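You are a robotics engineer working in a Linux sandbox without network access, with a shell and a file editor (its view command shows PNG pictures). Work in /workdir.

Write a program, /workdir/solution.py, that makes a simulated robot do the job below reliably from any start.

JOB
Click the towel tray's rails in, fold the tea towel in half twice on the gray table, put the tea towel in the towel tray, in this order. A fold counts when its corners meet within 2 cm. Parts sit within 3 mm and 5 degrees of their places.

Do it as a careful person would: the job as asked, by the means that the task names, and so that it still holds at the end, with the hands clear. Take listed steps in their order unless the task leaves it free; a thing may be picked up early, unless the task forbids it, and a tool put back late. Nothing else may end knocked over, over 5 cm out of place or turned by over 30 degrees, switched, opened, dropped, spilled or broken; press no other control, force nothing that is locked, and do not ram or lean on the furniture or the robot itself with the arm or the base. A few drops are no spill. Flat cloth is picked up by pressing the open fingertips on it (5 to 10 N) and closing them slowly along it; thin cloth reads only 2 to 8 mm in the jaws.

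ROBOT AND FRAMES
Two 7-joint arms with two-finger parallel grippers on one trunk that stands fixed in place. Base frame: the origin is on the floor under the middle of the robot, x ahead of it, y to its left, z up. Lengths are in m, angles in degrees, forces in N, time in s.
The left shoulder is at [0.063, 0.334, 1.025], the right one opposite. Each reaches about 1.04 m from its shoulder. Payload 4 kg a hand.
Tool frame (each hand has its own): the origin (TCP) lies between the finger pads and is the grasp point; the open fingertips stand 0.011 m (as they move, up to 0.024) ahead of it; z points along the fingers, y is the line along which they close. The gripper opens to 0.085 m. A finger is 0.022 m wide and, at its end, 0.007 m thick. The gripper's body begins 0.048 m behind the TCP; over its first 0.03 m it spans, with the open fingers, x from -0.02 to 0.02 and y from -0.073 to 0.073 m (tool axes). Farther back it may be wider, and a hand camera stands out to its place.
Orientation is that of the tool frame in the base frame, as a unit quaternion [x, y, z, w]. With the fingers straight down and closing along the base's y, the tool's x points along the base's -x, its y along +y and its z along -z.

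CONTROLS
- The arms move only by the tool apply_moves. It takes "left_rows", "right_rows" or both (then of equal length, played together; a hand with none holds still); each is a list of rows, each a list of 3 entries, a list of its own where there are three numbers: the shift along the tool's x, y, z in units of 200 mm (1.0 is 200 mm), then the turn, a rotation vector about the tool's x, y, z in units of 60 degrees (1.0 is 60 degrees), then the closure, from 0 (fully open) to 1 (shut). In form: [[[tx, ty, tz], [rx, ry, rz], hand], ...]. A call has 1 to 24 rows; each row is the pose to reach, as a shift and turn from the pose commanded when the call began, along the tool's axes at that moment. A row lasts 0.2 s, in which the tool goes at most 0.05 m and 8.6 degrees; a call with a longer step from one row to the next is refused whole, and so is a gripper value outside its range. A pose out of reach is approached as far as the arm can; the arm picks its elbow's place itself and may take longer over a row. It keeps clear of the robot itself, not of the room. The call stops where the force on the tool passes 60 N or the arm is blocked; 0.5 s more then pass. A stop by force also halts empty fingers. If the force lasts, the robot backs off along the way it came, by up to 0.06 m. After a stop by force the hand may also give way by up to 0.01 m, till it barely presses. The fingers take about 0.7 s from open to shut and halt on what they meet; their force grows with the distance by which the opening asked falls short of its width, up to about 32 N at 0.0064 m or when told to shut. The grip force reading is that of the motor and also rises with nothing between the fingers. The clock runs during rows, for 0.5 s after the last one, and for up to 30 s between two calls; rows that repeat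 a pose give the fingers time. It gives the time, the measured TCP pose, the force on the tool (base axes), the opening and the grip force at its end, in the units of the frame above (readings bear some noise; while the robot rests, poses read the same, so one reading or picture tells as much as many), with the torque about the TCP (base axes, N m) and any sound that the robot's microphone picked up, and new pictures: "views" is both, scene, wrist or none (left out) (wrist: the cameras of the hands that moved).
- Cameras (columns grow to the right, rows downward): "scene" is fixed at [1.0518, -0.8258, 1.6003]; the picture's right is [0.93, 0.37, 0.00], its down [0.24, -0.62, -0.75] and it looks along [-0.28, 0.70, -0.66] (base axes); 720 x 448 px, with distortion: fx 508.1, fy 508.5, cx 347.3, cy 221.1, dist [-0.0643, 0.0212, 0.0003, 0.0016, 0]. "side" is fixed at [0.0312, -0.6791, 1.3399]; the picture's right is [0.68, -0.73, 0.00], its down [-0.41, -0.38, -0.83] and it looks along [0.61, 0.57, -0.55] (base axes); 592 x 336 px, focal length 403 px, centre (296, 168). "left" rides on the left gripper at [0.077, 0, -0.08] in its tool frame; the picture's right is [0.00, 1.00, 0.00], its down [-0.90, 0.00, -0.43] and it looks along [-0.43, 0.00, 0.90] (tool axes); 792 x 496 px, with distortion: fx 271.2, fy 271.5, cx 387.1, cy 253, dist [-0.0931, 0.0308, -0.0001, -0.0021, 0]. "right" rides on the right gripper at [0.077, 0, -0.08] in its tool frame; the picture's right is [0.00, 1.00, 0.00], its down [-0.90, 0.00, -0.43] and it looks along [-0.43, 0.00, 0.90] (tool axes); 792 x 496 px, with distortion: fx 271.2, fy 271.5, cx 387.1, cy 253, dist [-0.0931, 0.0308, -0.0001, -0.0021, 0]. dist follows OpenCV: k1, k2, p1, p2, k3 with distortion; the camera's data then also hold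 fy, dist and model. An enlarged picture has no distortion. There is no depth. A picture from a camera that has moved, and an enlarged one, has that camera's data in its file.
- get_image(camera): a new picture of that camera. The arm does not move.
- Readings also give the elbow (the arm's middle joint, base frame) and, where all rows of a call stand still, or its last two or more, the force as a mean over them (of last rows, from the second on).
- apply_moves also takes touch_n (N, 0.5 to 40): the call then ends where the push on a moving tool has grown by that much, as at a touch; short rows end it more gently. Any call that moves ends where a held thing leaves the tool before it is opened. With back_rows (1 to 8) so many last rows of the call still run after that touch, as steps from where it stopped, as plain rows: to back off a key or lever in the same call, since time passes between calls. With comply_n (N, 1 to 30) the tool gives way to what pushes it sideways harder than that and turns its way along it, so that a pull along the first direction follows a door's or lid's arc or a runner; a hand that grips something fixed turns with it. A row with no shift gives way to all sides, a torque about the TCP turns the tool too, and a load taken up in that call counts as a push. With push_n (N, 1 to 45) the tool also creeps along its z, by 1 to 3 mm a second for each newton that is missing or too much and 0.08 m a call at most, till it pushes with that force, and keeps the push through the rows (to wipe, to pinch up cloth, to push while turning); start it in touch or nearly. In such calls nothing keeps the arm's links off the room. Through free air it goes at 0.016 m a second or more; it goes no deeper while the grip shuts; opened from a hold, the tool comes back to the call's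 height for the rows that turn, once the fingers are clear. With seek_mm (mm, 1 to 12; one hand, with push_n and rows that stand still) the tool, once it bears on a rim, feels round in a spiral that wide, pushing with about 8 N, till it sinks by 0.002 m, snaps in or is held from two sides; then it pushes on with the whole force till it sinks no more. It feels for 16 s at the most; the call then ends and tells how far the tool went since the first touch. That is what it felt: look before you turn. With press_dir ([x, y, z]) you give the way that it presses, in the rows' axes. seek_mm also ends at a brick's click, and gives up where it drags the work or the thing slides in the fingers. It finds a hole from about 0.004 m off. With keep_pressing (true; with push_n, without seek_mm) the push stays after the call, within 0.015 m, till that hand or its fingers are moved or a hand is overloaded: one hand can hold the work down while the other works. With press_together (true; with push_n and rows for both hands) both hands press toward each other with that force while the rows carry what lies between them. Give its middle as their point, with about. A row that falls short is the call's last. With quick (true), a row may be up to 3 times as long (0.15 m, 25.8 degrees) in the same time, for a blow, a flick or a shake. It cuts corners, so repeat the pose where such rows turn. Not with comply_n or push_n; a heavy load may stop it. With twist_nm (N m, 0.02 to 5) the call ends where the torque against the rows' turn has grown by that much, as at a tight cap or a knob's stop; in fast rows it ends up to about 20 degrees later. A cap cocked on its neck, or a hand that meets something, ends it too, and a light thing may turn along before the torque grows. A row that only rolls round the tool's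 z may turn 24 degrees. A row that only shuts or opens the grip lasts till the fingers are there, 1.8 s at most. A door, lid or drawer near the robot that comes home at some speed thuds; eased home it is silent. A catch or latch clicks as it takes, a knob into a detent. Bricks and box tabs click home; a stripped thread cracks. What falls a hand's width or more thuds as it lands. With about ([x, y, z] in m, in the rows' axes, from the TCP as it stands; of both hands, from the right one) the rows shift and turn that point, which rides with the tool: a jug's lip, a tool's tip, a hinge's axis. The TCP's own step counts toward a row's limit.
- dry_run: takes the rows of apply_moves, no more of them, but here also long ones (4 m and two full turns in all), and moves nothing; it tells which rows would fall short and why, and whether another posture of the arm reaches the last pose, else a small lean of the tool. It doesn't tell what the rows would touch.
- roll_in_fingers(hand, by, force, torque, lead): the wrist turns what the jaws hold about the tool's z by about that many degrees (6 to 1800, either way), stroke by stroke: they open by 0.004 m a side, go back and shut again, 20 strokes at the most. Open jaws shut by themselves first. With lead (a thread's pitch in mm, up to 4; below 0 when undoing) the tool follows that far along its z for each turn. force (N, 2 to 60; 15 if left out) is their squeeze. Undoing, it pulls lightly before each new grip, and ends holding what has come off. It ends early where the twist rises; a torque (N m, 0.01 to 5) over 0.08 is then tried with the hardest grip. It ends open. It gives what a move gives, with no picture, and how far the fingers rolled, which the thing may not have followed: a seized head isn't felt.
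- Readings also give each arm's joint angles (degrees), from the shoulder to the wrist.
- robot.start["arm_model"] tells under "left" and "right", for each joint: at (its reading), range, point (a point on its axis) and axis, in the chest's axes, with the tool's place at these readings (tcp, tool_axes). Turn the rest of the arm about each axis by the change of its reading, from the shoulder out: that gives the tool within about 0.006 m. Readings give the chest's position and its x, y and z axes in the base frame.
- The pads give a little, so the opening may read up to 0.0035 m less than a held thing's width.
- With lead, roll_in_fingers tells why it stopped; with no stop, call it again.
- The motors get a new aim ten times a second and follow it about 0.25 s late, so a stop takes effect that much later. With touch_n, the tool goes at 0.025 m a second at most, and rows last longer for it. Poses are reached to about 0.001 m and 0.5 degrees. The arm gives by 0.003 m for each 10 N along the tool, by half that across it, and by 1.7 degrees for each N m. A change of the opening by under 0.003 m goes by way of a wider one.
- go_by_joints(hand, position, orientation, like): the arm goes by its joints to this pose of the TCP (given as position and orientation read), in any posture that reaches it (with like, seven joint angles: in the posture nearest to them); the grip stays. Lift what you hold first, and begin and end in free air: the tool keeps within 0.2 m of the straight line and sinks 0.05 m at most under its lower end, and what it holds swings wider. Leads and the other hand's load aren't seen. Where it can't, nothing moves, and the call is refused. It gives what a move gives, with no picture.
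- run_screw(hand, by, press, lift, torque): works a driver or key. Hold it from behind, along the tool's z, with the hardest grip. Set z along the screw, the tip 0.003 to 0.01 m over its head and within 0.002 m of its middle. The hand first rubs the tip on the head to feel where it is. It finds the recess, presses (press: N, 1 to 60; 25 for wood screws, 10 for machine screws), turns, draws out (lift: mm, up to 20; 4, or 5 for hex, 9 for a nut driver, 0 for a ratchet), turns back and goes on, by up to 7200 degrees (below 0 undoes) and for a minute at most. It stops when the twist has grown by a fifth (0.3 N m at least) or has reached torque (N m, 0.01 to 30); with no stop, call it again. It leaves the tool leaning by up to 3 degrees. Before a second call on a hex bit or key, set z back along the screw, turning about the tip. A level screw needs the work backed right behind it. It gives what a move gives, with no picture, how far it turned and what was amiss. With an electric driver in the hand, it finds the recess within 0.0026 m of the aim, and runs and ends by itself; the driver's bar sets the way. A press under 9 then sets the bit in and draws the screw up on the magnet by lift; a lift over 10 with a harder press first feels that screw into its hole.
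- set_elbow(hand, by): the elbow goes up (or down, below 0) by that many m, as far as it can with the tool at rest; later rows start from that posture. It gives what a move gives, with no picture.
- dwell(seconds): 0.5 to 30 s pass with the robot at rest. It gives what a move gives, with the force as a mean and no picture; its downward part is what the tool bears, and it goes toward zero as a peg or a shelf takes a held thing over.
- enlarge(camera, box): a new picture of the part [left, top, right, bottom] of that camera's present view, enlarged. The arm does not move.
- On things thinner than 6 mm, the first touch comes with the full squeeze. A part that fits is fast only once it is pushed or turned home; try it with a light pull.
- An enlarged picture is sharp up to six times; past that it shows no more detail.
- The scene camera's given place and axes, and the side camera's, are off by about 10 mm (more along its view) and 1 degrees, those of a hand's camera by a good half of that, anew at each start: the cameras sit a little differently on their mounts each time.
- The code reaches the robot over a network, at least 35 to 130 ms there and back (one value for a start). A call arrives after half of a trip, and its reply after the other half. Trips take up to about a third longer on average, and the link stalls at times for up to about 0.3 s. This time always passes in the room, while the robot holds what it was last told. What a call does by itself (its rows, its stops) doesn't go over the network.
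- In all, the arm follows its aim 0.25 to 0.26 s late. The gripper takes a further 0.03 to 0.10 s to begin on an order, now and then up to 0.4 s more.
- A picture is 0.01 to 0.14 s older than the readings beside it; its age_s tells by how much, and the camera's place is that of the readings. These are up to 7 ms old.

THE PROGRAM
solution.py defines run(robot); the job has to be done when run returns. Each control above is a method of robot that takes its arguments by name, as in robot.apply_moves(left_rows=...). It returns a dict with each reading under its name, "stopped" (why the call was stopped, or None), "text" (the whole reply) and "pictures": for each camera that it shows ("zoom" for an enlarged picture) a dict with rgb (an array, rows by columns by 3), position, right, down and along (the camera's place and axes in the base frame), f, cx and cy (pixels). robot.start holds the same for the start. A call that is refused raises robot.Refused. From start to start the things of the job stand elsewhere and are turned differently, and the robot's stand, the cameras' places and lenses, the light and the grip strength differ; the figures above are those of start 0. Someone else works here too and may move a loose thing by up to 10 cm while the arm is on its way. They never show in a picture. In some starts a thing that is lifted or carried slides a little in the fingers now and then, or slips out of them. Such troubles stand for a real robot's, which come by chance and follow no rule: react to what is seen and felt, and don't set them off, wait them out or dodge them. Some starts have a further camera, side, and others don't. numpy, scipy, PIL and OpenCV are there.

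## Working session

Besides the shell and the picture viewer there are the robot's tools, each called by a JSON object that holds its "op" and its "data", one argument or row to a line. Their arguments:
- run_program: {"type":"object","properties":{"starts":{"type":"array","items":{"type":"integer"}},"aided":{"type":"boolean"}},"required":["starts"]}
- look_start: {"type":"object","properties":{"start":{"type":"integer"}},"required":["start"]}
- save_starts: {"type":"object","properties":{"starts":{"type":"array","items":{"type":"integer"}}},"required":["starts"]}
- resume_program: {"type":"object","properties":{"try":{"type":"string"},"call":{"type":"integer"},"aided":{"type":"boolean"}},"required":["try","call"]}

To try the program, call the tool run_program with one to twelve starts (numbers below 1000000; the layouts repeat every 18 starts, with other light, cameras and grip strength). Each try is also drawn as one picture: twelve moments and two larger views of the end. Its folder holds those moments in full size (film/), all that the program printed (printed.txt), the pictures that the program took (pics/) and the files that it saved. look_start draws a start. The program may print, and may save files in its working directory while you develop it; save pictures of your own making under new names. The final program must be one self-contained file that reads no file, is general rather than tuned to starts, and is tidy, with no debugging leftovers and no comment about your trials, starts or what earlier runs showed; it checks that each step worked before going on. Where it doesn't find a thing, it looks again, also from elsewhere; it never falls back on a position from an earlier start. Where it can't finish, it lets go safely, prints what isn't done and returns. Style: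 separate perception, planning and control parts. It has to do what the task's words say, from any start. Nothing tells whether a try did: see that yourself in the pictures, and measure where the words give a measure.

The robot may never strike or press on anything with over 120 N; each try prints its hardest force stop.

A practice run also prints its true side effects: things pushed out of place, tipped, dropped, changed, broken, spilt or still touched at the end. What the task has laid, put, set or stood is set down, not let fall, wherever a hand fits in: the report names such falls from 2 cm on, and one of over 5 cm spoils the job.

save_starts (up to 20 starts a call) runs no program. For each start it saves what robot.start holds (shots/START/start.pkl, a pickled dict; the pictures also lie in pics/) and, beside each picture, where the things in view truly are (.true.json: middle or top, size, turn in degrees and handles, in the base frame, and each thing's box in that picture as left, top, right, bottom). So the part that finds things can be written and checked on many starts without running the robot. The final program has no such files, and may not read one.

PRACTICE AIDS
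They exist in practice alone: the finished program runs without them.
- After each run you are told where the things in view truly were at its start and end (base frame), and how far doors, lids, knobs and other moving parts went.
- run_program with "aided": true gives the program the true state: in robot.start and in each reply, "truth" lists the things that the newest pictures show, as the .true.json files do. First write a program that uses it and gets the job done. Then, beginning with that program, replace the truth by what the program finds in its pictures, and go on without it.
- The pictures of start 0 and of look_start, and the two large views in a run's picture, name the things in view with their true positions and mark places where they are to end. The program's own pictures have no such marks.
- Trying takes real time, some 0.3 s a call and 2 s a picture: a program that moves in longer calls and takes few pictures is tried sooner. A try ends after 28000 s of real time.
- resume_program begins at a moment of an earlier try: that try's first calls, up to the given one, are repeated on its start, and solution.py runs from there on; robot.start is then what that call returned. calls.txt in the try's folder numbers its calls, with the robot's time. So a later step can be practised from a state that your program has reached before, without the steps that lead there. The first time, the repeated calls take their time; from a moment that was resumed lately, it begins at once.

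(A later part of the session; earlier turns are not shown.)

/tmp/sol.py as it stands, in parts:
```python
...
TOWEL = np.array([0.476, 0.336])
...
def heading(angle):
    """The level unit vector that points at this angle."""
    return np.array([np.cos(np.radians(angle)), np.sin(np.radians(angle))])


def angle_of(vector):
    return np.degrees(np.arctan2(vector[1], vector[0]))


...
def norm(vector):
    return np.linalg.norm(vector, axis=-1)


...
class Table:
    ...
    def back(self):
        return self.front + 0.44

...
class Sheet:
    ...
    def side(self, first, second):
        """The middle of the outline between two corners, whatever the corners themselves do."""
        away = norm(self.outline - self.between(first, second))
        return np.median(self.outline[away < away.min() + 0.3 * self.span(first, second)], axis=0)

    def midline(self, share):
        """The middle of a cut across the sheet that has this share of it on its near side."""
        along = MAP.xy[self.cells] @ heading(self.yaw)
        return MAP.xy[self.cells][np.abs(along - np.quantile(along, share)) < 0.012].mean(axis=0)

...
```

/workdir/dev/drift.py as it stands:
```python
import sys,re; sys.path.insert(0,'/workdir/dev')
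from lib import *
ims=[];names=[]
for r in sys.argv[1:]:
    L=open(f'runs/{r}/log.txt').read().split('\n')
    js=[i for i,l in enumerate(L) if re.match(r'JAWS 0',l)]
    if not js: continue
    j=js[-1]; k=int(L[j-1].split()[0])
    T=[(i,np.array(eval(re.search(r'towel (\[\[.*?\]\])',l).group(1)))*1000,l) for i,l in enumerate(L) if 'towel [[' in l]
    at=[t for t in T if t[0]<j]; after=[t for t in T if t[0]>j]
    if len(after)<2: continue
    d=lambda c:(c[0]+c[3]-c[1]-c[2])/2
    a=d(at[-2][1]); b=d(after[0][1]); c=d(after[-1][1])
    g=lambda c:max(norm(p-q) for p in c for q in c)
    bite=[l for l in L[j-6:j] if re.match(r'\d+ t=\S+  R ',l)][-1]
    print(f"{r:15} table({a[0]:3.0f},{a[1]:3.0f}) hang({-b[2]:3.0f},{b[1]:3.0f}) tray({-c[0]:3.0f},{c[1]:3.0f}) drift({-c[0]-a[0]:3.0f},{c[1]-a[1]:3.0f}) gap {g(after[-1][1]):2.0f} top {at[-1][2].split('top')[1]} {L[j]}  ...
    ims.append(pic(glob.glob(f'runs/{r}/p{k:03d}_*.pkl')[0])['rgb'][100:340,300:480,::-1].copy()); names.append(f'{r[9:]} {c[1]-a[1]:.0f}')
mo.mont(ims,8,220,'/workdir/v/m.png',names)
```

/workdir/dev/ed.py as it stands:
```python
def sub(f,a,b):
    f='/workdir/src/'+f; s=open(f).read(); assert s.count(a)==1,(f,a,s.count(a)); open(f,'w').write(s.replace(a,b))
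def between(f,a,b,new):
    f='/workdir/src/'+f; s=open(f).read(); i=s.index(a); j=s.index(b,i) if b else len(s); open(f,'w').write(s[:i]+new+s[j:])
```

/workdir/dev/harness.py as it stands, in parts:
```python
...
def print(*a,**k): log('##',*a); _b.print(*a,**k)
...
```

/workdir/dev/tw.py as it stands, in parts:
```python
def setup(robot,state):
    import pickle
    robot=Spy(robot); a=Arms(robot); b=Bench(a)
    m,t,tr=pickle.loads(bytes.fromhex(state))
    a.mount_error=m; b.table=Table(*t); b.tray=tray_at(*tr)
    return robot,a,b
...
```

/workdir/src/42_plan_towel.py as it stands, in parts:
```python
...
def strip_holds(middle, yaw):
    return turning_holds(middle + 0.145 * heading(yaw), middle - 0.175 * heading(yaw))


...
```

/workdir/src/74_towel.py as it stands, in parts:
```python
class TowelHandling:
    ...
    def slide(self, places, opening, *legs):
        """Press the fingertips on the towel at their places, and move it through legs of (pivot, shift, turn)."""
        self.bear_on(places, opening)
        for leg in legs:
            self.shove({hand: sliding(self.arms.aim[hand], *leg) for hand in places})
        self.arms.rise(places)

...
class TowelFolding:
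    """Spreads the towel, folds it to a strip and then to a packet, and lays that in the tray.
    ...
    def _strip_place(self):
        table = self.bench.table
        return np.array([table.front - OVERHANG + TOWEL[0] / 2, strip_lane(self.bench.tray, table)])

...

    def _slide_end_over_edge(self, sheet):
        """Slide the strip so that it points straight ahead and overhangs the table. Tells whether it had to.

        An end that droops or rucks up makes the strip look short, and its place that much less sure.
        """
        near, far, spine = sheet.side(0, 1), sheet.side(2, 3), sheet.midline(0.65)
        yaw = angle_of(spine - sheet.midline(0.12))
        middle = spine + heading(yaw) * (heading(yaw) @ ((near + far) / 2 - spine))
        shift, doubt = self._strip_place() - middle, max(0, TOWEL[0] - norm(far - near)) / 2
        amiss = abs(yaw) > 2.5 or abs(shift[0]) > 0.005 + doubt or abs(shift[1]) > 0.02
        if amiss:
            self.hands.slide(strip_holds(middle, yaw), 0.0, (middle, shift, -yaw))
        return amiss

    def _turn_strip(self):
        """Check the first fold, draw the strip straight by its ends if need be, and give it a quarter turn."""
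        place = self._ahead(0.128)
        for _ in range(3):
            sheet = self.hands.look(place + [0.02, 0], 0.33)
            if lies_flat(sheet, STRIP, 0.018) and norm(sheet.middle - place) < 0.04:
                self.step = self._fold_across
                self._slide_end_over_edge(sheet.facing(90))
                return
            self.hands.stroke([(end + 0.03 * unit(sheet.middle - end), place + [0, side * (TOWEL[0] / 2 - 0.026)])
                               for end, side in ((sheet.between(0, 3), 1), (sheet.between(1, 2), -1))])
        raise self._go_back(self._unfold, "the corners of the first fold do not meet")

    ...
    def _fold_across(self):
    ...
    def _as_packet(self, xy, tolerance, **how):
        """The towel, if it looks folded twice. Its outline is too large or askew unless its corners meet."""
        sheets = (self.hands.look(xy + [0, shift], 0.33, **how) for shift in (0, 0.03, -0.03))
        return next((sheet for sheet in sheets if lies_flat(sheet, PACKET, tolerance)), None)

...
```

{"op": "run_program", "data": {
  "starts": [26,1100,1101,1102,1103,1104,1105,1106,1107,1108,1109,1115],
  "aided": true
}}

```text
start 26: the program ran to its end; ended at 823 s after 385 calls; force stops 0; side effects: none; picture: runs/109_start26/film.png
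truly, at the start (base frame, m): long rail middle [0.657, 0.399, 0.757], turned -96.0 degrees; long rail middle [0.731, 0.301, 0.757], turned 77.0 degrees; short rail middle [0.729, 0.208, 0.757], turned -171.0 degrees; short rail middle [0.74, -0.211, 0.757], turned 157.0 degrees; tea towel middle [0.777, 0.004, 0.758], its own corners [[0.686, 0.104, 0.741], [0.706, -0.051, 0.741], [0.901, -0.075, 0.742], [0.873, 0.133, 0.742]], 23% lying open; gray table top [0.845, -0.075, 0.74], turned -90.0 degrees; towel tray top [0.71, -0.45, 0.749], turned -90.0 degrees; door lever middle [0.339, 0.522, 1.021], turned to -0.0 degrees (shut 0.0, open 40.0); towel tray middle [0.71, -0.45, 0.747], turned -90.0 degrees
truly, at the end (base frame, m): long rail middle [0.709, -0.325, 0.766], turned -90.0 degrees; long rail middle [0.71, -0.575, 0.766], turned -90.0 degrees; short rail middle [0.859, -0.449, 0.766], turned -90.0 degrees; short rail middle [0.559, -0.451, 0.766], turned 90.0 degrees; tea towel middle [0.717, -0.445, 0.752], its own corners [[0.595, -0.37, 0.756], [0.605, -0.366, 0.752], [0.604, -0.364, 0.75], [0.6, -0.373, 0.757]], 27% lying open; gray table top [0.845, -0.075, 0.74], turned -90.0 degrees; towel tray top [0.709, -0.45, 0.749], turned -90.0 degrees; door lever middle [0.339, 0.522, 1.021], turned to -0.0 degrees (shut 0.0, open 40.0); towel tray middle [0.709, -0.45, 0.747], turned -90.0 degrees
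truly, parts that move: door lever turns from 0 (shut) to 40 (open) degrees: -0 at the start, -0 to -0 on the way, -0 at the end
Done: the rails are clicked in and the towel lies in the tray, folded twice.

start 1100: the program ran to its end; ended at 838 s after 386 calls; force stops 0; side effects: none; picture: runs/109_start1100/film.png
truly, at the start (base frame, m): long rail middle [0.68, 0.41, 0.757], turned -96.0 degrees; long rail middle [0.699, 0.221, 0.757], turned -91.0 degrees; short rail middle [0.692, 0.325, 0.757], turned -10.0 degrees; short rail middle [0.707, -0.215, 0.757], turned -22.0 degrees; tea towel middle [0.777, 0.004, 0.758], its own corners [[0.686, 0.104, 0.741], [0.706, -0.051, 0.741], [0.901, -0.075, 0.742], [0.873, 0.133, 0.742]], 23% lying open; gray table top [0.845, -0.075, 0.74], turned -90.0 degrees; towel tray top [0.71, -0.45, 0.749], turned -90.0 degrees; door lever middle [0.339, 0.522, 1.021], turned to -0.0 degrees (shut 0.0, open 40.0); towel tray middle [0.71, -0.45, 0.747], turned -90.0 degrees
truly, at the end (base frame, m): long rail middle [0.709, -0.324, 0.766], turned -89.0 degrees; long rail middle [0.712, -0.574, 0.766], turned -89.0 degrees; short rail middle [0.861, -0.447, 0.766], turned -89.0 degrees; short rail middle [0.561, -0.45, 0.766], turned -89.0 degrees; tea towel middle [0.728, -0.446, 0.752], its own corners [[0.607, -0.375, 0.755], [0.609, -0.377, 0.752], [0.607, -0.376, 0.75], [0.611, -0.375, 0.757]], 25% lying open; gray table top [0.845, -0.075, 0.74], turned -90.0 degrees; towel tray top [0.711, -0.449, 0.749], turned -89.0 degrees; door lever middle [0.339, 0.522, 1.021], turned to -0.0 degrees (shut 0.0, open 40.0); towel tray middle [0.711, -0.449, 0.747], turned -89.0 degrees
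truly, parts that move: door lever turns from 0 (shut) to 40 (open) degrees: -0 at the start, -0 to -0 on the way, -0 at the end
Done: the rails are clicked in and the towel lies in the tray, folded twice.

start 1101: the program ran to its end; ended at 1144 s after 663 calls; force stops 0; side effects: tray side a on the floor; picture: runs/109_start1101/film.png
truly, at the start (base frame, m): long rail middle [0.654, 0.45, 0.757], turned -92.0 degrees; long rail middle [0.679, 0.349, 0.757], turned -76.0 degrees; short rail middle [0.649, 0.167, 0.757], turned -29.0 degrees; short rail middle [0.662, -0.143, 0.757], turned 168.0 degrees; tea towel middle [0.777, 0.004, 0.758], its own corners [[0.686, 0.104, 0.741], [0.706, -0.051, 0.741], [0.901, -0.075, 0.742], [0.873, 0.133, 0.742]], 23% lying open; gray table top [0.845, -0.075, 0.74], turned -90.0 degrees; towel tray top [0.71, -0.45, 0.749], turned -90.0 degrees; door lever middle [0.339, 0.522, 1.021], turned to -0.0 degrees (shut 0.0, open 40.0); towel tray middle [0.71, -0.45, 0.747], turned -90.0 degrees
truly, at the end (base frame, m): long rail middle [0.667, 0.45, 0.017], turned 81.0 degrees; long rail middle [0.712, -0.576, 0.766], turned -89.0 degrees; short rail middle [0.86, -0.449, 0.766], turned 91.0 degrees; short rail middle [0.56, -0.453, 0.766], turned 91.0 degrees; tea towel middle [0.776, 0.007, 0.756], its own corners [[0.685, 0.115, 0.741], [0.701, -0.057, 0.741], [0.9, -0.076, 0.743], [0.873, 0.134, 0.741]], 23% lying open; gray table top [0.845, -0.075, 0.74], turned -90.0 degrees; towel tray top [0.71, -0.451, 0.749], turned -89.0 degrees; door lever middle [0.339, 0.522, 1.021], turned to -0.0 degrees (shut 0.0, open 40.0); towel tray middle [0.71, -0.451, 0.747], turned -89.0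 degrees
truly, parts that move: door lever turns from 0 (shut) to 40 (open) degrees: -0 at the start, -0 to -0 on the way, -0 at the end
Rails: stopped in row 23 (right hand): the held thing left the tool; the commanded pose is now the measured one; looking again.
Rails: stopped in row 7 (right hand): the held thing left the tool; the commanded pose is now the measured one; looking again.
Rails: stopped in row 12 (right hand): the held thing left the tool; the commanded pose is now the measured one; looking again.
Rails: stopped in row 2 (right hand): the held thing left the tool; the commanded pose is now the measured one; looking again.
Rails: stopped in row 7 (left hand): the held thing left the tool; the commanded pose is now the measured one; looking again.
Rails: a rail was not found; looking again.
Rails: a rail was not found; looking again.
Rails: a rail was not found; looking again.
Rails: a rail was not found; looking again.
Rails: a rail was not found; looking again.
Rails: a rail was not found; looking again.
Rails: a rail was not found; looking again.
Rails: a rail was not found; looking again.
Rails: a rail was not found; looking again.
Rails: a rail was not found; looking again.
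Rails: a rail was not found; looking again.
Rails: a rail was not found; looking again.
Rails: a rail was not found; looking again.
Not done: the rails are not all clicked in, and the towel is neither folded nor in the tray (only 3 of the 4 rails are in).

start 1102: the program ran to its end; ended at 802 s after 377 calls; force stops 0; side effects: none; picture: runs/109_start1102/film.png
truly, at the start (base frame, m): long rail middle [0.662, 0.304, 0.757], turned 90.0 degrees; long rail middle [0.663, 0.438, 0.757], turned -64.0 degrees; short rail middle [0.65, 0.546, 0.757], turned -9.0 degrees; short rail middle [0.636, -0.14, 0.757], turned -147.0 degrees; tea towel middle [0.777, 0.104, 0.758], its own corners [[0.686, 0.204, 0.741], [0.706, 0.049, 0.741], [0.901, 0.025, 0.742], [0.873, 0.233, 0.742]], 23% lying open; gray table top [0.845, 0.025, 0.74], turned -90.0 degrees; towel tray top [0.71, -0.35, 0.749], turned -90.0 degrees; door lever middle [0.339, 0.622, 1.021], turned to -0.0 degrees (shut 0.0, open 40.0)
truly, at the end (base frame, m): long rail middle [0.708, -0.476, 0.766], turned -90.0 degrees; long rail middle [0.708, -0.226, 0.766], turned 90.0 degrees; short rail middle [0.858, -0.352, 0.766], turned -90.0 degrees; short rail middle [0.558, -0.351, 0.766], turned -90.0 degrees; tea towel middle [0.708, -0.349, 0.752], its own corners [[0.592, -0.27, 0.755], [0.595, -0.272, 0.752], [0.594, -0.27, 0.75], [0.595, -0.273, 0.756]], 26% lying open; gray table top [0.845, 0.025, 0.74], turned -90.0 degrees; towel tray top [0.708, -0.351, 0.749], turned -90.0 degrees; towel tray middle [0.708, -0.351, 0.747], turned -90.0 degrees; door lever middle [0.339, 0.622, 1.021], turned to -0.0 degrees (shut 0.0, open 40.0)
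truly, parts that move: door lever turns from 0 (shut) to 40 (open) degrees: -0 at the start, -0 to -0 on the way, -0 at the end
Done: the rails are clicked in and the towel lies in the tray, folded twice.

start 1103: the program ran to its end; ended at 1106 s after 529 calls; force stops 0; side effects: none; picture: runs/109_start1103/film.png
truly, at the start (base frame, m): long rail middle [0.739, 0.506, 0.757], turned -89.0 degrees; long rail middle [0.639, 0.454, 0.757], turned -99.0 degrees; short rail middle [0.745, 0.315, 0.757], turned 42.0 degrees; short rail middle [0.728, -0.109, 0.757], turned 145.0 degrees; tea towel middle [0.777, 0.104, 0.758], its own corners [[0.686, 0.204, 0.741], [0.706, 0.05, 0.741], [0.901, 0.025, 0.742], [0.873, 0.234, 0.742]], 23% lying open; gray table top [0.845, 0.025, 0.74], turned -90.0 degrees; towel tray top [0.71, -0.35, 0.749], turned -90.0 degrees; door lever middle [0.339, 0.622, 1.021], turned to -0.0 degrees (shut 0.0, open 40.0)
truly, at the end (base frame, m): long rail middle [0.71, -0.225, 0.766], turned -90.0 degrees; long rail middle [0.709, -0.475, 0.766], turned 90.0 degrees; short rail middle [0.859, -0.35, 0.766], turned 90.0 degrees; short rail middle [0.559, -0.349, 0.766], turned 90.0 degrees; tea towel middle [0.712, -0.348, 0.752], its own corners [[0.598, -0.268, 0.756], [0.596, -0.269, 0.751], [0.596, -0.27, 0.75], [0.599, -0.27, 0.758]], 25% lying open; gray table top [0.845, 0.025, 0.74], turned -90.0 degrees; towel tray top [0.709, -0.35, 0.749], turned -90.0 degrees; towel tray middle [0.709, -0.35, 0.747], turned -90.0 degrees; door lever middle [0.339, 0.622, 1.021], turned to -0.0 degrees (shut 0.0, open 40.0)
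truly, parts that move: door lever turns from 0 (shut) to 40 (open) degrees: -0 at the start, -0 to -0 on the way, -0 at the end
Rails: stopped in row 15 (right hand): the held thing left the tool; the commanded pose is now the measured one; looking again.
Rails: stopped in row 12 (right hand): the held thing left the tool; the commanded pose is now the measured one; looking again.
Rails: stopped in row 9 (left hand): the held thing left the tool; the commanded pose is now the measured one; looking again.
Done: the rails are clicked in and the towel lies in the tray, folded twice.

start 1104: the program ran to its end; ended at 754 s after 357 calls; force stops 0; side effects: none; picture: runs/109_start1104/film.png
truly, at the start (base frame, m): long rail middle [0.741, 0.465, 0.757], turned -94.0 degrees; long rail middle [0.693, 0.347, 0.757], turned -94.0 degrees; short rail middle [0.657, 0.509, 0.757], turned -177.0 degrees; short rail middle [0.714, -0.13, 0.757], turned 175.0 degrees; tea towel middle [0.745, 0.076, 0.759], its own corners [[0.638, 0.166, 0.741], [0.664, 0.018, 0.741], [0.866, -0.026, 0.741], [0.804, 0.213, 0.741]], 24% lying open; gray table top [0.845, 0.025, 0.74], turned -90.0 degrees; towel tray top [0.71, -0.35, 0.749], turned -90.0 degrees; door lever middle [0.339, 0.622, 1.021], turned to -0.0 degrees (shut 0.0, open 40.0)
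truly, at the end (base frame, m): long rail middle [0.709, -0.226, 0.766], turned 90.0 degrees; long rail middle [0.707, -0.476, 0.766], turned -90.0 degrees; short rail middle [0.858, -0.352, 0.766], turned -90.0 degrees; short rail middle [0.558, -0.349, 0.766], turned 90.0 degrees; tea towel middle [0.721, -0.348, 0.752], its own corners [[0.596, -0.277, 0.753], [0.608, -0.274, 0.751], [0.607, -0.275, 0.75], [0.598, -0.278, 0.755]], 26% lying open; gray table top [0.845, 0.025, 0.74], turned -90.0 degrees; towel tray top [0.708, -0.351, 0.749], turned -90.0 degrees; towel tray middle [0.708, -0.351, 0.747], turned -90.0 degrees; door lever middle [0.339, 0.622, 1.021], turned to -0.0 degrees (shut 0.0, open 40.0)
truly, parts that move: door lever turns from 0 (shut) to 40 (open) degrees: -0 at the start, -0 to -0 on the way, -0 at the end
Done: the rails are clicked in and the towel lies in the tray, folded twice.

start 1105: the program ran to its end; ended at 852 s after 385 calls; force stops 0; side effects: none; picture: runs/109_start1105/film.png
truly, at the start (base frame, m): long rail middle [0.692, 0.395, 0.757], turned -78.0 degrees; long rail middle [0.662, 0.258, 0.757], turned -89.0 degrees; short rail middle [0.649, 0.323, 0.757], turned -174.0 degrees; short rail middle [0.761, -0.23, 0.757], turned 175.0 degrees; tea towel middle [0.745, 0.053, 0.76], its own corners [[0.643, 0.146, 0.741], [0.667, -0.015, 0.741], [0.865, -0.028, 0.741], [0.807, 0.194, 0.741]], 25% lying open; gray table top [0.845, -0.075, 0.74], turned -90.0 degrees; towel tray top [0.71, -0.45, 0.749], turned -90.0 degrees; door lever middle [0.339, 0.522, 1.021], turned to -0.0 degrees (shut 0.0, open 40.0); towel tray middle [0.71, -0.45, 0.747], turned -90.0 degrees
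truly, at the end (base frame, m): long rail middle [0.712, -0.326, 0.766], turned -90.0 degrees; long rail middle [0.71, -0.576, 0.766], turned -90.0 degrees; short rail middle [0.861, -0.452, 0.766], turned -90.0 degrees; short rail middle [0.561, -0.45, 0.766], turned 90.0 degrees; tea towel middle [0.718, -0.444, 0.752], its own corners [[0.597, -0.369, 0.754], [0.608, -0.365, 0.751], [0.608, -0.363, 0.75], [0.597, -0.37, 0.756]], 27% lying open; gray table top [0.845, -0.075, 0.74], turned -90.0 degrees; towel tray top [0.711, -0.451, 0.749], turned -90.0 degrees; door lever middle [0.339, 0.522, 1.021], turned to -0.0 degrees (shut 0.0, open 40.0); towel tray middle [0.711, -0.451, 0.747], turned -90.0 degrees
truly, parts that move: door lever turns from 0 (shut) to 40 (open) degrees: -0 at the start, -0 to -0 on the way, -0 at the end
Done: the rails are clicked in and the towel lies in the tray, folded twice.

start 1106: the program ran to its end; ended at 884 s after 410 calls; force stops 0; side effects: none; picture: runs/109_start1106/film.png
truly, at the start (base frame, m): long rail middle [0.657, 0.399, 0.757], turned -96.0 degrees; long rail middle [0.731, 0.301, 0.757], turned 77.0 degrees; short rail middle [0.729, 0.208, 0.757], turned -171.0 degrees; short rail middle [0.74, -0.211, 0.757], turned 157.0 degrees; tea towel middle [0.777, 0.004, 0.758], its own corners [[0.686, 0.104, 0.741], [0.706, -0.051, 0.741], [0.901, -0.075, 0.742], [0.873, 0.133, 0.742]], 23% lying open; gray table top [0.845, -0.075, 0.74], turned -90.0 degrees; towel tray top [0.71, -0.45, 0.749], turned -90.0 degrees; door lever middle [0.339, 0.522, 1.021], turned to -0.0 degrees (shut 0.0, open 40.0); towel tray middle [0.71, -0.45, 0.747], turned -90.0 degrees
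truly, at the end (base frame, m): long rail middle [0.708, -0.327, 0.766], turned -90.0 degrees; long rail middle [0.708, -0.577, 0.766], turned -90.0 degrees; short rail middle [0.858, -0.452, 0.766], turned -90.0 degrees; short rail middle [0.558, -0.452, 0.766], turned 90.0 degrees; tea towel middle [0.713, -0.445, 0.752], its own corners [[0.6, -0.366, 0.755], [0.603, -0.369, 0.751], [0.603, -0.363, 0.75], [0.598, -0.367, 0.757]], 25% lying open; gray table top [0.845, -0.075, 0.74], turned -90.0 degrees; towel tray top [0.708, -0.452, 0.749], turned -90.0 degrees; door lever middle [0.339, 0.522, 1.021], turned to -0.0 degrees (shut 0.0, open 40.0); towel tray middle [0.708, -0.452, 0.747], turned -90.0 degrees
truly, parts that move: door lever turns from 0 (shut) to 40 (open) degrees: -0 at the start, -0 to -0 on the way, -0 at the end
Done: the rails are clicked in and the towel lies in the tray, folded twice.

start 1107: the program ran to its end; ended at 973 s after 424 calls; force stops 0; side effects: none; picture: runs/109_start1107/film.png
truly, at the start (base frame, m): long rail middle [0.663, 0.345, 0.757], turned -95.0 degrees; long rail middle [0.735, 0.421, 0.757], turned -104.0 degrees; short rail middle [0.651, 0.189, 0.757], turned -161.0 degrees; short rail middle [0.766, -0.289, 0.757], turned 180.0 degrees; tea towel middle [0.777, 0.004, 0.758], its own corners [[0.686, 0.104, 0.741], [0.706, -0.051, 0.741], [0.901, -0.075, 0.742], [0.873, 0.133, 0.742]], 23% lying open; gray table top [0.845, -0.075, 0.74], turned -90.0 degrees; towel tray top [0.71, -0.45, 0.749], turned -90.0 degrees; door lever middle [0.339, 0.522, 1.021], turned to -0.0 degrees (shut 0.0, open 40.0); towel tray middle [0.71, -0.45, 0.747], turned -90.0 degrees
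truly, at the end (base frame, m): long rail middle [0.71, -0.576, 0.766], turned -90.0 degrees; long rail middle [0.709, -0.326, 0.766], turned 90.0 degrees; short rail middle [0.859, -0.449, 0.766], turned 90.0 degrees; short rail middle [0.559, -0.452, 0.766], turned 90.0 degrees; tea towel middle [0.729, -0.449, 0.752], its own corners [[0.607, -0.377, 0.755], [0.618, -0.371, 0.752], [0.616, -0.371, 0.75], [0.606, -0.379, 0.757]], 26% lying open; gray table top [0.845, -0.075, 0.74], turned -90.0 degrees; towel tray top [0.709, -0.451, 0.749], turned -90.0 degrees; door lever middle [0.339, 0.522, 1.021], turned to -0.0 degrees (shut 0.0, open 40.0); towel tray middle [0.709, -0.451, 0.747], turned -90.0 degrees
truly, parts that move: door lever turns from 0 (shut) to 40 (open) degrees: -0 at the start, -0 to -0 on the way, -0 at the end
Towel: the strip does not lie straight; looking again.
Towel: a pose was out of reach; looking again.
Towel: a pose was out of reach; looking again.
Towel: a pose was out of reach; looking again.
Done: the rails are clicked in and the towel lies in the tray, folded twice.

start 1108: the program ran to its end; ended at 1036 s after 509 calls; force stops 0; side effects: none; picture: runs/109_start1108/film.png
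truly, at the start (base frame, m): long rail middle [0.753, 0.423, 0.757], turned -91.0 degrees; long rail middle [0.684, 0.317, 0.757], turned 95.0 degrees; short rail middle [0.761, 0.392, 0.757], turned 0.0 degrees; short rail middle [0.757, -0.173, 0.757], turned -5.0 degrees; tea towel middle [0.777, 0.104, 0.758], its own corners [[0.686, 0.204, 0.741], [0.706, 0.049, 0.741], [0.901, 0.025, 0.742], [0.873, 0.233, 0.742]], 23% lying open; gray table top [0.845, 0.025, 0.74], turned -90.0 degrees; towel tray top [0.71, -0.35, 0.749], turned -90.0 degrees; door lever middle [0.339, 0.622, 1.021], turned to -0.0 degrees (shut 0.0, open 40.0)
truly, at the end (base frame, m): long rail middle [0.709, -0.225, 0.766], turned 90.0 degrees; long rail middle [0.707, -0.475, 0.766], turned 90.0 degrees; short rail middle [0.858, -0.351, 0.766], turned 90.0 degrees; short rail middle [0.558, -0.349, 0.766], turned -90.0 degrees; tea towel middle [0.713, -0.343, 0.752], its own corners [[0.595, -0.264, 0.755], [0.605, -0.258, 0.751], [0.606, -0.259, 0.75], [0.594, -0.267, 0.756]], 26% lying open; gray table top [0.845, 0.025, 0.74], turned -90.0 degrees; towel tray top [0.708, -0.35, 0.749], turned -90.0 degrees; towel tray middle [0.708, -0.35, 0.747], turned -90.0 degrees; door lever middle [0.339, 0.622, 1.021], turned to -0.0 degrees (shut 0.0, open 40.0)
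truly, parts that move: door lever turns from 0 (shut) to 40 (open) degrees: -0 at the start, -0 to -0 on the way, -0 at the end
Rails: stopped in row 7 (right hand): the held thing left the tool; the commanded pose is now the measured one; looking again.
Rails: stopped in row 7 (left hand): the held thing left the tool; the commanded pose is now the measured one; looking again.
Done: the rails are clicked in and the towel lies in the tray, folded twice.

start 1109: the program ran to its end; ended at 1235 s after 521 calls; force stops 0; side effects: none; picture: runs/109_start1109/film.png
truly, at the start (base frame, m): long rail middle [0.689, 0.142, 0.757], turned 93.0 degrees; long rail middle [0.761, 0.393, 0.757], turned 75.0 degrees; short rail middle [0.658, 0.256, 0.757], turned -11.0 degrees; short rail middle [0.734, -0.243, 0.757], turned 158.0 degrees; tea towel middle [0.777, 0.004, 0.758], its own corners [[0.686, 0.104, 0.741], [0.706, -0.051, 0.741], [0.901, -0.075, 0.742], [0.873, 0.133, 0.742]], 23% lying open; gray table top [0.845, -0.075, 0.74], turned -90.0 degrees; towel tray top [0.71, -0.45, 0.749], turned -90.0 degrees; towel tray middle [0.71, -0.45, 0.747], turned -90.0 degrees; door lever middle [0.339, 0.522, 1.021], turned to -0.0 degrees (shut 0.0, open 40.0)
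truly, at the end (base frame, m): long rail middle [0.709, -0.575, 0.766], turned 90.0 degrees; long rail middle [0.708, -0.325, 0.766], turned -90.0 degrees; short rail middle [0.858, -0.45, 0.766], turned -90.0 degrees; short rail middle [0.558, -0.451, 0.766], turned 90.0 degrees; tea towel middle [0.717, -0.444, 0.752], its own corners [[0.601, -0.368, 0.756], [0.606, -0.362, 0.75], [0.611, -0.359, 0.751], [0.6, -0.369, 0.758]], 27% lying open; gray table top [0.845, -0.075, 0.74], turned -90.0 degrees; towel tray top [0.708, -0.45, 0.749], turned -90.0 degrees; door lever middle [0.339, 0.522, 1.021], turned to -0.0 degrees (shut 0.0, open 40.0); towel tray middle [0.708, -0.45, 0.747], turned -90.0 degrees
truly, parts that move: door lever turns from 0 (shut) to 40 (open) degrees: -0 at the start, -0 to -0 on the way, -0 at the end
Towel: the strip does not lie straight; looking again.
Towel: a pose was out of reach; looking again.
Towel: a pose was out of reach; looking again.
Done: the rails are clicked in and the towel lies in the tray, folded twice.

start 1115: the program ran to its end; ended at 825 s after 389 calls; force stops 0; side effects: none; picture: runs/109_start1115/film.png
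truly, at the start (base frame, m): long rail middle [0.663, 0.469, 0.757], turned 77.0 degrees; long rail middle [0.706, 0.255, 0.757], turned -80.0 degrees; short rail middle [0.625, 0.347, 0.757], turned 12.0 degrees; short rail middle [0.724, -0.122, 0.757], turned -156.0 degrees; tea towel middle [0.777, 0.104, 0.758], its own corners [[0.686, 0.204, 0.741], [0.706, 0.049, 0.741], [0.901, 0.025, 0.742], [0.873, 0.233, 0.742]], 23% lying open; gray table top [0.845, 0.025, 0.74], turned -90.0 degrees; towel tray top [0.71, -0.35, 0.749], turned -90.0 degrees; towel tray middle [0.71, -0.35, 0.747], turned -90.0 degrees; door lever middle [0.339, 0.622, 1.021], turned to -0.0 degrees (shut 0.0, open 40.0)
truly, at the end (base frame, m): long rail middle [0.708, -0.226, 0.766], turned 90.0 degrees; long rail middle [0.709, -0.476, 0.766], turned -90.0 degrees; short rail middle [0.858, -0.35, 0.766], turned -90.0 degrees; short rail middle [0.558, -0.351, 0.766], turned -90.0 degrees; tea towel middle [0.718, -0.352, 0.752], its own corners [[0.593, -0.288, 0.754], [0.603, -0.276, 0.751], [0.602, -0.276, 0.75], [0.595, -0.29, 0.756]], 26% lying open; gray table top [0.845, 0.025, 0.74], turned -90.0 degrees; towel tray top [0.708, -0.351, 0.749], turned -90.0 degrees; towel tray middle [0.708, -0.351, 0.747], turned -90.0 degrees; door lever middle [0.339, 0.622, 1.021], turned to -0.0 degrees (shut 0.0, open 40.0)
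truly, parts that move: door lever turns from 0 (shut) to 40 (open) degrees: -0 at the start, -0 to -0 on the way, -0 at the end
Done: the rails are clicked in and the towel lies in the tray, folded twice.
```

```bash
cd /workdir; python3 dev/drift.py $(cd runs; ls -d 109_*); ./tws 109_start1107 109_start1109; ./tws $(cd runs; ls -d 109_*) | grep -v JAWS | grep "f2\|^  [0-9]" | cut -c1-100 | awk '/f2/{printf "%s ",$(NF-1); next}{printf "\n%s | ",$0}'
```

```text
109_start1100   table(-10,  3) hang( -4, -0) tray( -1,  2) drift( 10, -2) gap  8 top  0.751  JAWS 0.0066 F[3.5,0.6,0.0] far [648. 217.]
109_start1102   table( -4,  4) hang(  2,-12) tray(  1, -0) drift(  4, -4) gap  7 top  0.758  JAWS 0.0077 F[-0.8,0.1,0.1] far [658. 219.]
109_start1103   table( -8,  4) hang( -3, -6) tray( -2,  0) drift(  6, -4) gap  9 top  0.753  JAWS 0.0084 F[0.0,-1.1,0.8] far [659. 221.]
109_start1104   table(  5,  2) hang(  4, -6) tray( 10, -3) drift(  6, -6) gap 13 top  0.761  JAWS 0.0038 F[3.2,-0.1,1.7] far [646. 218.]
109_start1105   table(  3, -0) hang(  6, -7) tray( 11, -6) drift(  8, -5) gap 14 top  0.755  JAWS 0.004 F[-0.5,0.0,1.3] far [650. 222.]
109_start1106   table( -4,  2) hang(  2, -8) tray(  4, -0) drift(  8, -2) gap  9 top  0.756  JAWS 0.0042 F[0.5,1.6,0.4] far [644. 220.]
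109_start1107   table(  8, -8) hang(  6, -7) tray( 10, -7) drift(  3,  1) gap 15 top  0.755  JAWS 0.0039 F[0.2,0.2,2.3] far [638. 217.]
109_start1108   table(  6, -1) hang(  6, -4) tray( 11, -7) drift(  5, -6) gap 16 top  0.755  JAWS 0.0074 F[-0.2,-0.6,-0.5] far [654. 219.]
109_start1109   table( 68, 50) hang( 10,-18) tray(  8, -8) drift(-60,-58) gap 16 top  0.776  JAWS 0.0044 F[1.5,1.2,0.6] far [622. 187.]
109_start1115   table(  1, -8) hang(  5,-17) tray(  8,-13) drift(  8, -6) gap 17 top  0.754  JAWS 0.0049 F[3.6,0.9,0.5] far [649. 217.]
109_start26     table( -2, -3) hang(  4,-11) tray(  7, -6) drift(  8, -4) gap 12 top  0.756  JAWS 0.004 F[0.5,0.4,0.7] far [647. 218.]
109_start1107 m0.95 m0.93 
  01 32 12 01 0s 32
  p266 f0 [0.47  0.478 0.342 0.339 0.585 0.582] rag 0.008 open 1.0 
  p281 f1 [0.467 0.474 0.172 0.172 0.507 0.495] rag 0.013 gap 13 
  p290 f1 [0.171 0.177 0.386 0.457 0.41  0.495] rag 0.059 gap 13 
  ## Towel: the strip does not lie straight; looking again. 
  ## Towel: a pose was out of reach; looking again. 
  ## Towel: a pose was out of reach; looking again. 
  ## Towel: a pose was out of reach; looking again. m0.96 m0.91 
  32 01
  p338 f0 [0.477 0.474 0.341 0.337 0.582 0.585] rag 0.008 open 0.99 
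  p351 f1 [0.478 0.48  0.173 0.175 0.509 0.51 ] rag 0.009 gap 5 
  p359 f1 [0.173 0.176 0.399 0.472 0.431 0.502] rag 0.050 gap 7 
     JAWS[0.0027,0.0022] true [[944,22,748],[480,18,743],[475,14,743],[945,15,748]] 
     far[0.76,-0.046] true [[759,33,742],[517,19,976],[516,15,983],[761,31,741]] 
  p382 f2 [0.173 0.176 0.245 0.239 0.3   0.296] rag 0.005 gap 14 [[8,-8,-6],[0,0,0],[1,-1,1],[8,-9,-8]] 
  p390 f2 [0.176 0.178 0.244 0.221 0.285 0.299] rag 0.016 gap 14 [[8,-8,-6],[0,0,0],[1,-2,1],[8,-9,-8]] 
     JAWSpat true [[740,158,742],[732,166,749],[733,165,750],[740,157,741]] 
     JAWS0.0039 true [[642,215,742],[633,220,749],[634,219,750],[643,214,741]] 
  p422 f2 [0.168 0.166 0.234 0.226 0.282 0.287] rag 0.012 gap 15 [[-11,-6,3],[0,0,0],[-2,0,-2],[-12,-8,5]]  
109_start1109 m0.94 m0.93 
  32 01 12 32 0s 32
  p264 f0 [0.469 0.478 0.341 0.34  0.586 0.581] rag 0.007 open 1.0 
  p279 f1 [0.465 0.476 0.173 0.173 0.508 0.494] rag 0.015 gap 11 
  p288 f1 [0.174 0.18  0.383 0.482 0.415 0.509] rag 0.044 gap 12 
  ## Towel: the strip does not lie straight; looking again. 
  ## Towel: a pose was out of reach; looking again. 
  ## Towel: a pose was out of reach; looking again. m0.93 m0.94 
  32 03 12 03 12 03 12 03 1s 32 12 03 12 32 03 12 13 1s 32
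  p425 f0 [0.478 0.475 0.338 0.338 0.58  0.588] rag 0.006 open 1.0 
  p440 f1 [0.482 0.48  0.171 0.171 0.509 0.512] rag 0.006 gap 3 
  p449 f1 [0.172 0.139 0.488 0.467 0.495 0.508] rag 0.024 gap 5 
  p457 f1 [0.173 0.142 0.454 0.464 0.484 0.486] rag 0.021 gap 4 
     JAWS[0.0023,0.0021] true [[919,21,756],[483,-1,737],[490,12,736],[921,17,756]] 
     far[0.757,-0.064] true [[755,16,742],[517,-2,973],[433,-48,908],[757,15,741]] 
  p480 f2 [0.167 0.17  0.239 0.242 0.293 0.293] rag 0.007 gap 160 [[6,10,-14],[0,0,0],[-105,-105,-6],[8,8,-15]] 
  p488 f2 [0.171 0.173 0.241 0.243 0.296 0.297] rag 0.006 gap 158 [[7,8,-14],[0,0,0],[-119,-87,-9],[9,6,-15]] 
     JAWSpat true [[737,159,742],[729,152,753],[611,64,747],[739,158,741]] 
     JAWS0.0044 true [[648,220,742],[642,211,753],[550,97,747],[650,219,741]] 
  p519 f2 [0.169 0.167 0.233 0.23  0.281 0.29 ] rag 0.016 gap 16 [[-5,-6,6],[0,0,0],[5,3,1],[-6,-7,8]]  

  01 32 12 01 32 0s 32 | 18 18 8 
  01 32 12 01 0s 32 | 13 13 6 
  01 32 12 01 0s 32 01 | 14 14 8 
  01 32 01 32 | 10 9 12 
  01 32 12 01 32 0s 32 | 7 8 14 
  01 32 12 01 2s 32 01 0s 32 | 11 11 9 
  01 32 12 01 0s 32 | 
  32 01 | 14 14 15 
  01 32 12 01 32 0s 32 01 13 | 15 15 15 
  32 01 12 32 0s 32 | 
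  32 03 12 03 12 03 12 03 1s 32 12 03 12 32 03 12 13 1s 32 | 160 158 16 
  01 32 12 01 32 0s 32 01 | 13 13 16 
  01 32 12 01 0s 32 01 | 10 10 12 
```

```bash
cd /workdir; ./raw 4 480 109_start1107:281,290,359,390 109_start1109:279,288,449,457,480,519 ; grep -n "out of reach" runs/109_start110[79]/log.txt | grep -v "'by'" | cut -c1-470
```

```text
runs/109_start1107/log.txt:315:295 t=606/740  L [0.6774,-0.0566,0.8235] F[-0.4,0.7,0.6] g0.0804 J[32,80,9,1,-9,97,12] ['left hand out of reach, approached as far as the arm can: row 11 (row 11: joint 4 at its end (1 is at the shoulder); short by 0.012 m and 0.0 degrees)']
runs/109_start1107/log.txt:316:## Towel: a pose was out of reach; looking again.
runs/109_start1107/log.txt:321:299 t=617/748  L [0.6761,-0.0593,0.822] F[0.0,0.4,-0.2] g0.0806 J[32,80,12,1,-12,97,12] ['left hand out of reach, approached as far as the arm can: row 10 (row 10: joint 4 at its end (1 is at the shoulder); short by 0.009 m and 0.0 degrees)']
runs/109_start1107/log.txt:322:## Towel: a pose was out of reach; looking again.
runs/109_start1107/log.txt:327:303 t=628/757  L [0.6756,-0.0592,0.8223] F[-1.6,-0.1,0.9] g0.0801 J[32,80,11,1,-11,97,12] ['left hand out of reach, approached as far as the arm can: row 10 (row 10: joint 4 at its end (1 is at the shoulder); short by 0.012 m and 0.0 degrees)']
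runs/109_start1107/log.txt:328:## Towel: a pose was out of reach; looking again.
runs/109_start1109/log.txt:313:293 t=591/657  L [0.6771,-0.0588,0.82] F[-0.9,0.1,-0.7] g0.0803 J[32,80,12,2,-12,96,11] ['left hand out of reach, approached as far as the arm can: row 10 (row 10: joint 4 at its end (1 is at the shoulder); short by 0.007 m and 0.0 degrees)']
runs/109_start1109/log.txt:314:## Towel: a pose was out of reach; looking again.
runs/109_start1109/log.txt:330:307 t=629/731  L [0.7676,0.1575,0.8253] F[0.4,0.3,-0.1] g0.0449 J[14,80,22,2,-21,97,112] | R [0.58,-0.1209,0.8193] F[-0.4,0.3,-0.2] g0.0453 J[34,47,23,80,-20,56,47] ['left hand out of reach, approached as far as the arm can: row 18 (row 18: joint 4 at its end (1 is at the shoulder); short by 0.012 m and 0.0 degrees)']
runs/109_start1109/log.txt:331:## Towel: a pose was out of reach; looking again.
```

View /workdir/v/m.png

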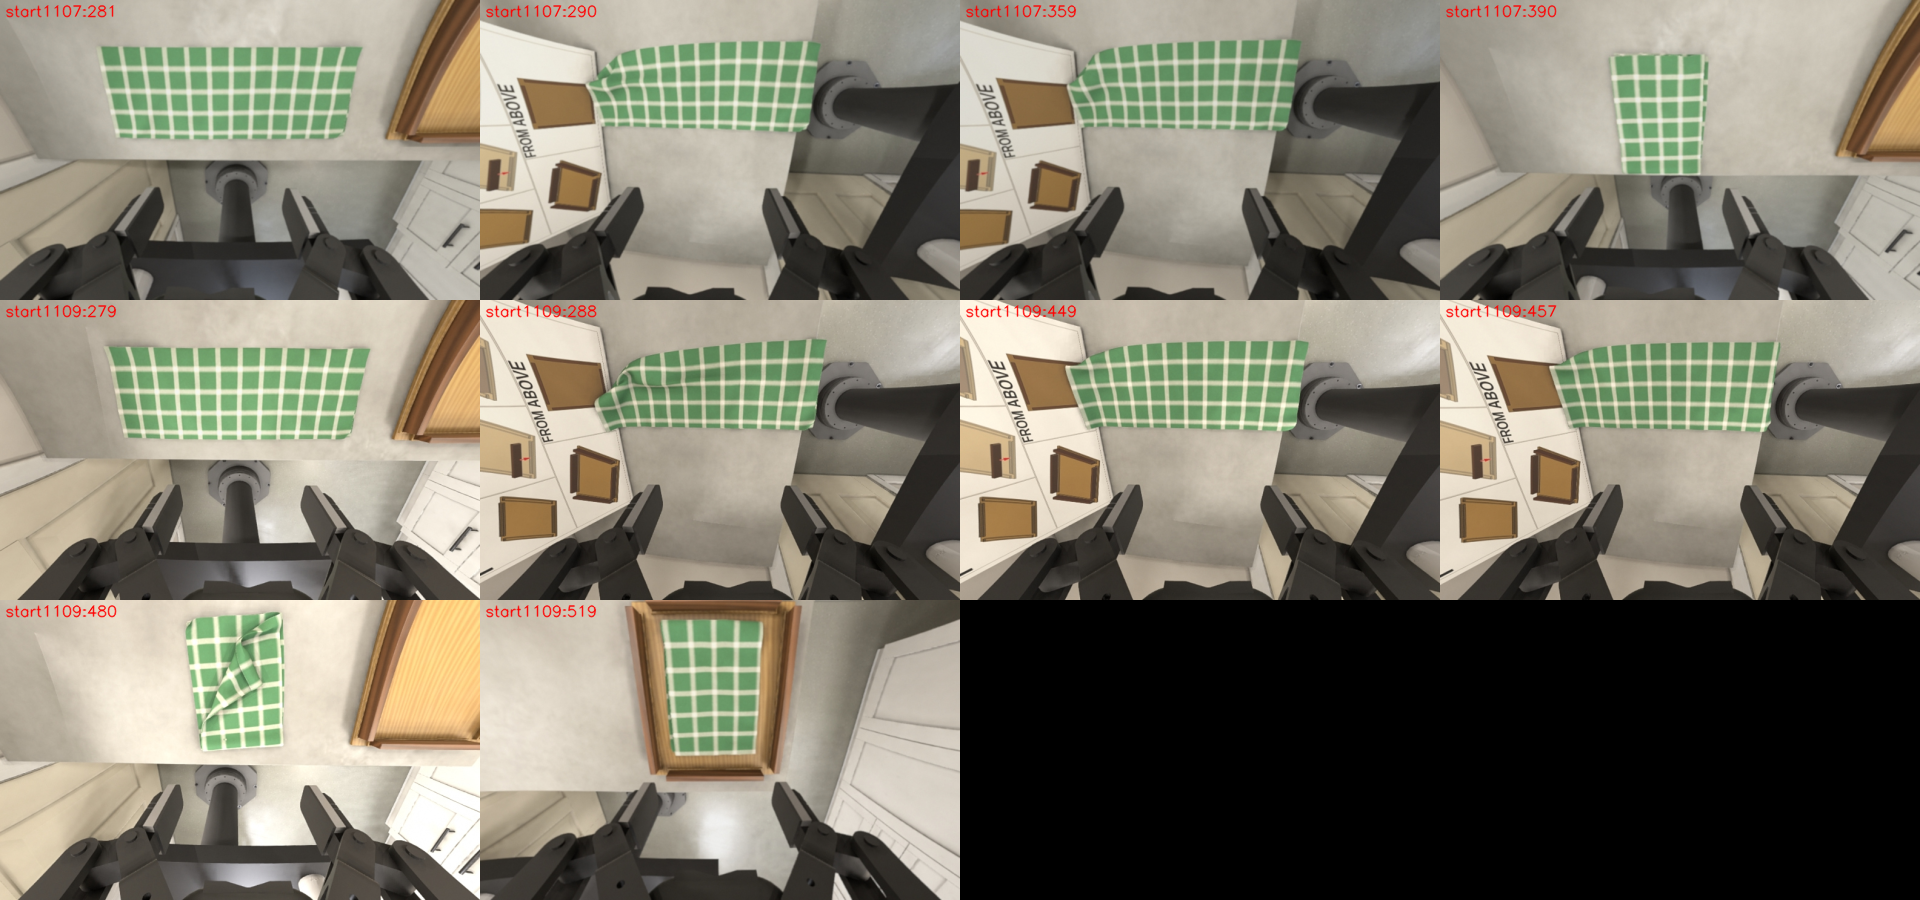

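```bash
cd /workdir; PYTHONPATH=dev python3 - <<'E'
from ed import *
between('74_towel.py','    def _slide_end_over_edge','    def _turn_strip','''    def _slide_end_over_edge(self, sheet):
        """Slide the strip so that it points straight ahead and overhangs the table. Tells whether it had to.

        An end that droops or rides up on something falsifies the strip's length, and its place by half of that.
        The turn is made nearer to the robot, where the far end can't catch on what stands at the back.
        """
        near, far, spine = sheet.side(0, 1), sheet.side(2, 3), sheet.midline(0.65)
        yaw = angle_of(spine - sheet.midline(0.12))
        middle = spine + heading(yaw) * (heading(yaw) @ ((near + far) / 2 - spine))
        shift, doubt = self._strip_place() - middle, abs(TOWEL[0] - norm(far - near)) / 2
        amiss = abs(yaw) > 2.5 or abs(shift[0]) > 0.005 + doubt or abs(shift[1]) > 0.02
        if amiss:
            run_up = np.array([0.045, 0])
            self.hands.slide(strip_holds(middle, yaw), 0.0, (middle, shift - run_up, -yaw), (middle, run_up, 0))
        return amiss

''')
sub('42_plan_towel.py','middle - 0.175 * heading(yaw)','middle - 0.138 * heading(yaw)')
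E
cat > dev/r_turn.py <<'E'
def run(robot):
    robot,arms,bench=setup(robot,STATE); bench.filled_seats={0,1,2,3}; t=TowelFolding(bench); t.step=t._turn_strip
    try: t._turn_strip(); t._fold_across(); t._as_packet(np.array([0.68,0.06]),0.05)
    except Trouble as e: print(e)
E
./mkt 109_start1109 < dev/r_turn.py
```

```text
(no output)
```

{"op": "resume_program", "data": {
  "try": "109_start1109",
  "call": 279,
  "aided": true
}}

```text
start 1109: the program ran to its end; ended at 662 s after 35 calls; force stops 0; side effects: none; picture: runs/110_start1109/film.png
truly, at the start (base frame, m): long rail middle [0.689, 0.142, 0.757], turned 93.0 degrees; long rail middle [0.761, 0.393, 0.757], turned 75.0 degrees; short rail middle [0.658, 0.256, 0.757], turned -11.0 degrees; short rail middle [0.734, -0.243, 0.757], turned 158.0 degrees; tea towel middle [0.777, 0.004, 0.758], its own corners [[0.686, 0.104, 0.741], [0.706, -0.051, 0.741], [0.901, -0.075, 0.742], [0.873, 0.133, 0.742]], 23% lying open; gray table top [0.845, -0.075, 0.74], turned -90.0 degrees; towel tray top [0.71, -0.45, 0.749], turned -90.0 degrees; towel tray middle [0.71, -0.45, 0.747], turned -90.0 degrees; door lever middle [0.339, 0.522, 1.021], turned to -0.0 degrees (shut 0.0, open 40.0)
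truly, at the end (base frame, m): long rail middle [0.709, -0.575, 0.766], turned 90.0 degrees; long rail middle [0.708, -0.325, 0.766], turned -90.0 degrees; short rail middle [0.858, -0.45, 0.766], turned -90.0 degrees; short rail middle [0.558, -0.451, 0.766], turned 90.0 degrees; tea towel middle [0.655, -0.058, 0.744], its own corners [[0.768, 0.023, 0.743], [0.771, 0.018, 0.749], [0.775, 0.019, 0.75], [0.766, 0.02, 0.741]], 26% lying open; gray table top [0.845, -0.075, 0.74], turned -90.0 degrees; towel tray top [0.708, -0.45, 0.749], turned -90.0 degrees; towel tray middle [0.708, -0.45, 0.747], turned -90.0 degrees
truly, parts that move: door lever turns from 0 (shut) to 40 (open) degrees: -0 at the start, -0 to -0 on the way, -0 at the end
```

```bash
cd /workdir; ./tws 110_start1109; ./all 3 600 110_start1109
```

```text
110_start1109 
  p2 f1 [0.463 0.476 0.173 0.173 0.508 0.492] rag 0.016 gap 11 
  p12 f1 [0.171 0.188 0.44  0.441 0.469 0.482] rag 0.014 gap 14 
     JAWS[0.0027,0.003] true [[916,9,742],[478,14,743],[470,16,743],[914,6,742]] 
     far[0.762,-0.061] true [[762,23,743],[517,12,978],[516,14,989],[760,20,741]] 
  p35 f2 [0.179 0.166 0.242 0.244 0.296 0.3  ] rag 0.005 gap 12 [[-3,5,-6],[0,0,0],[4,1,1],[-5,2,-8]]  
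```

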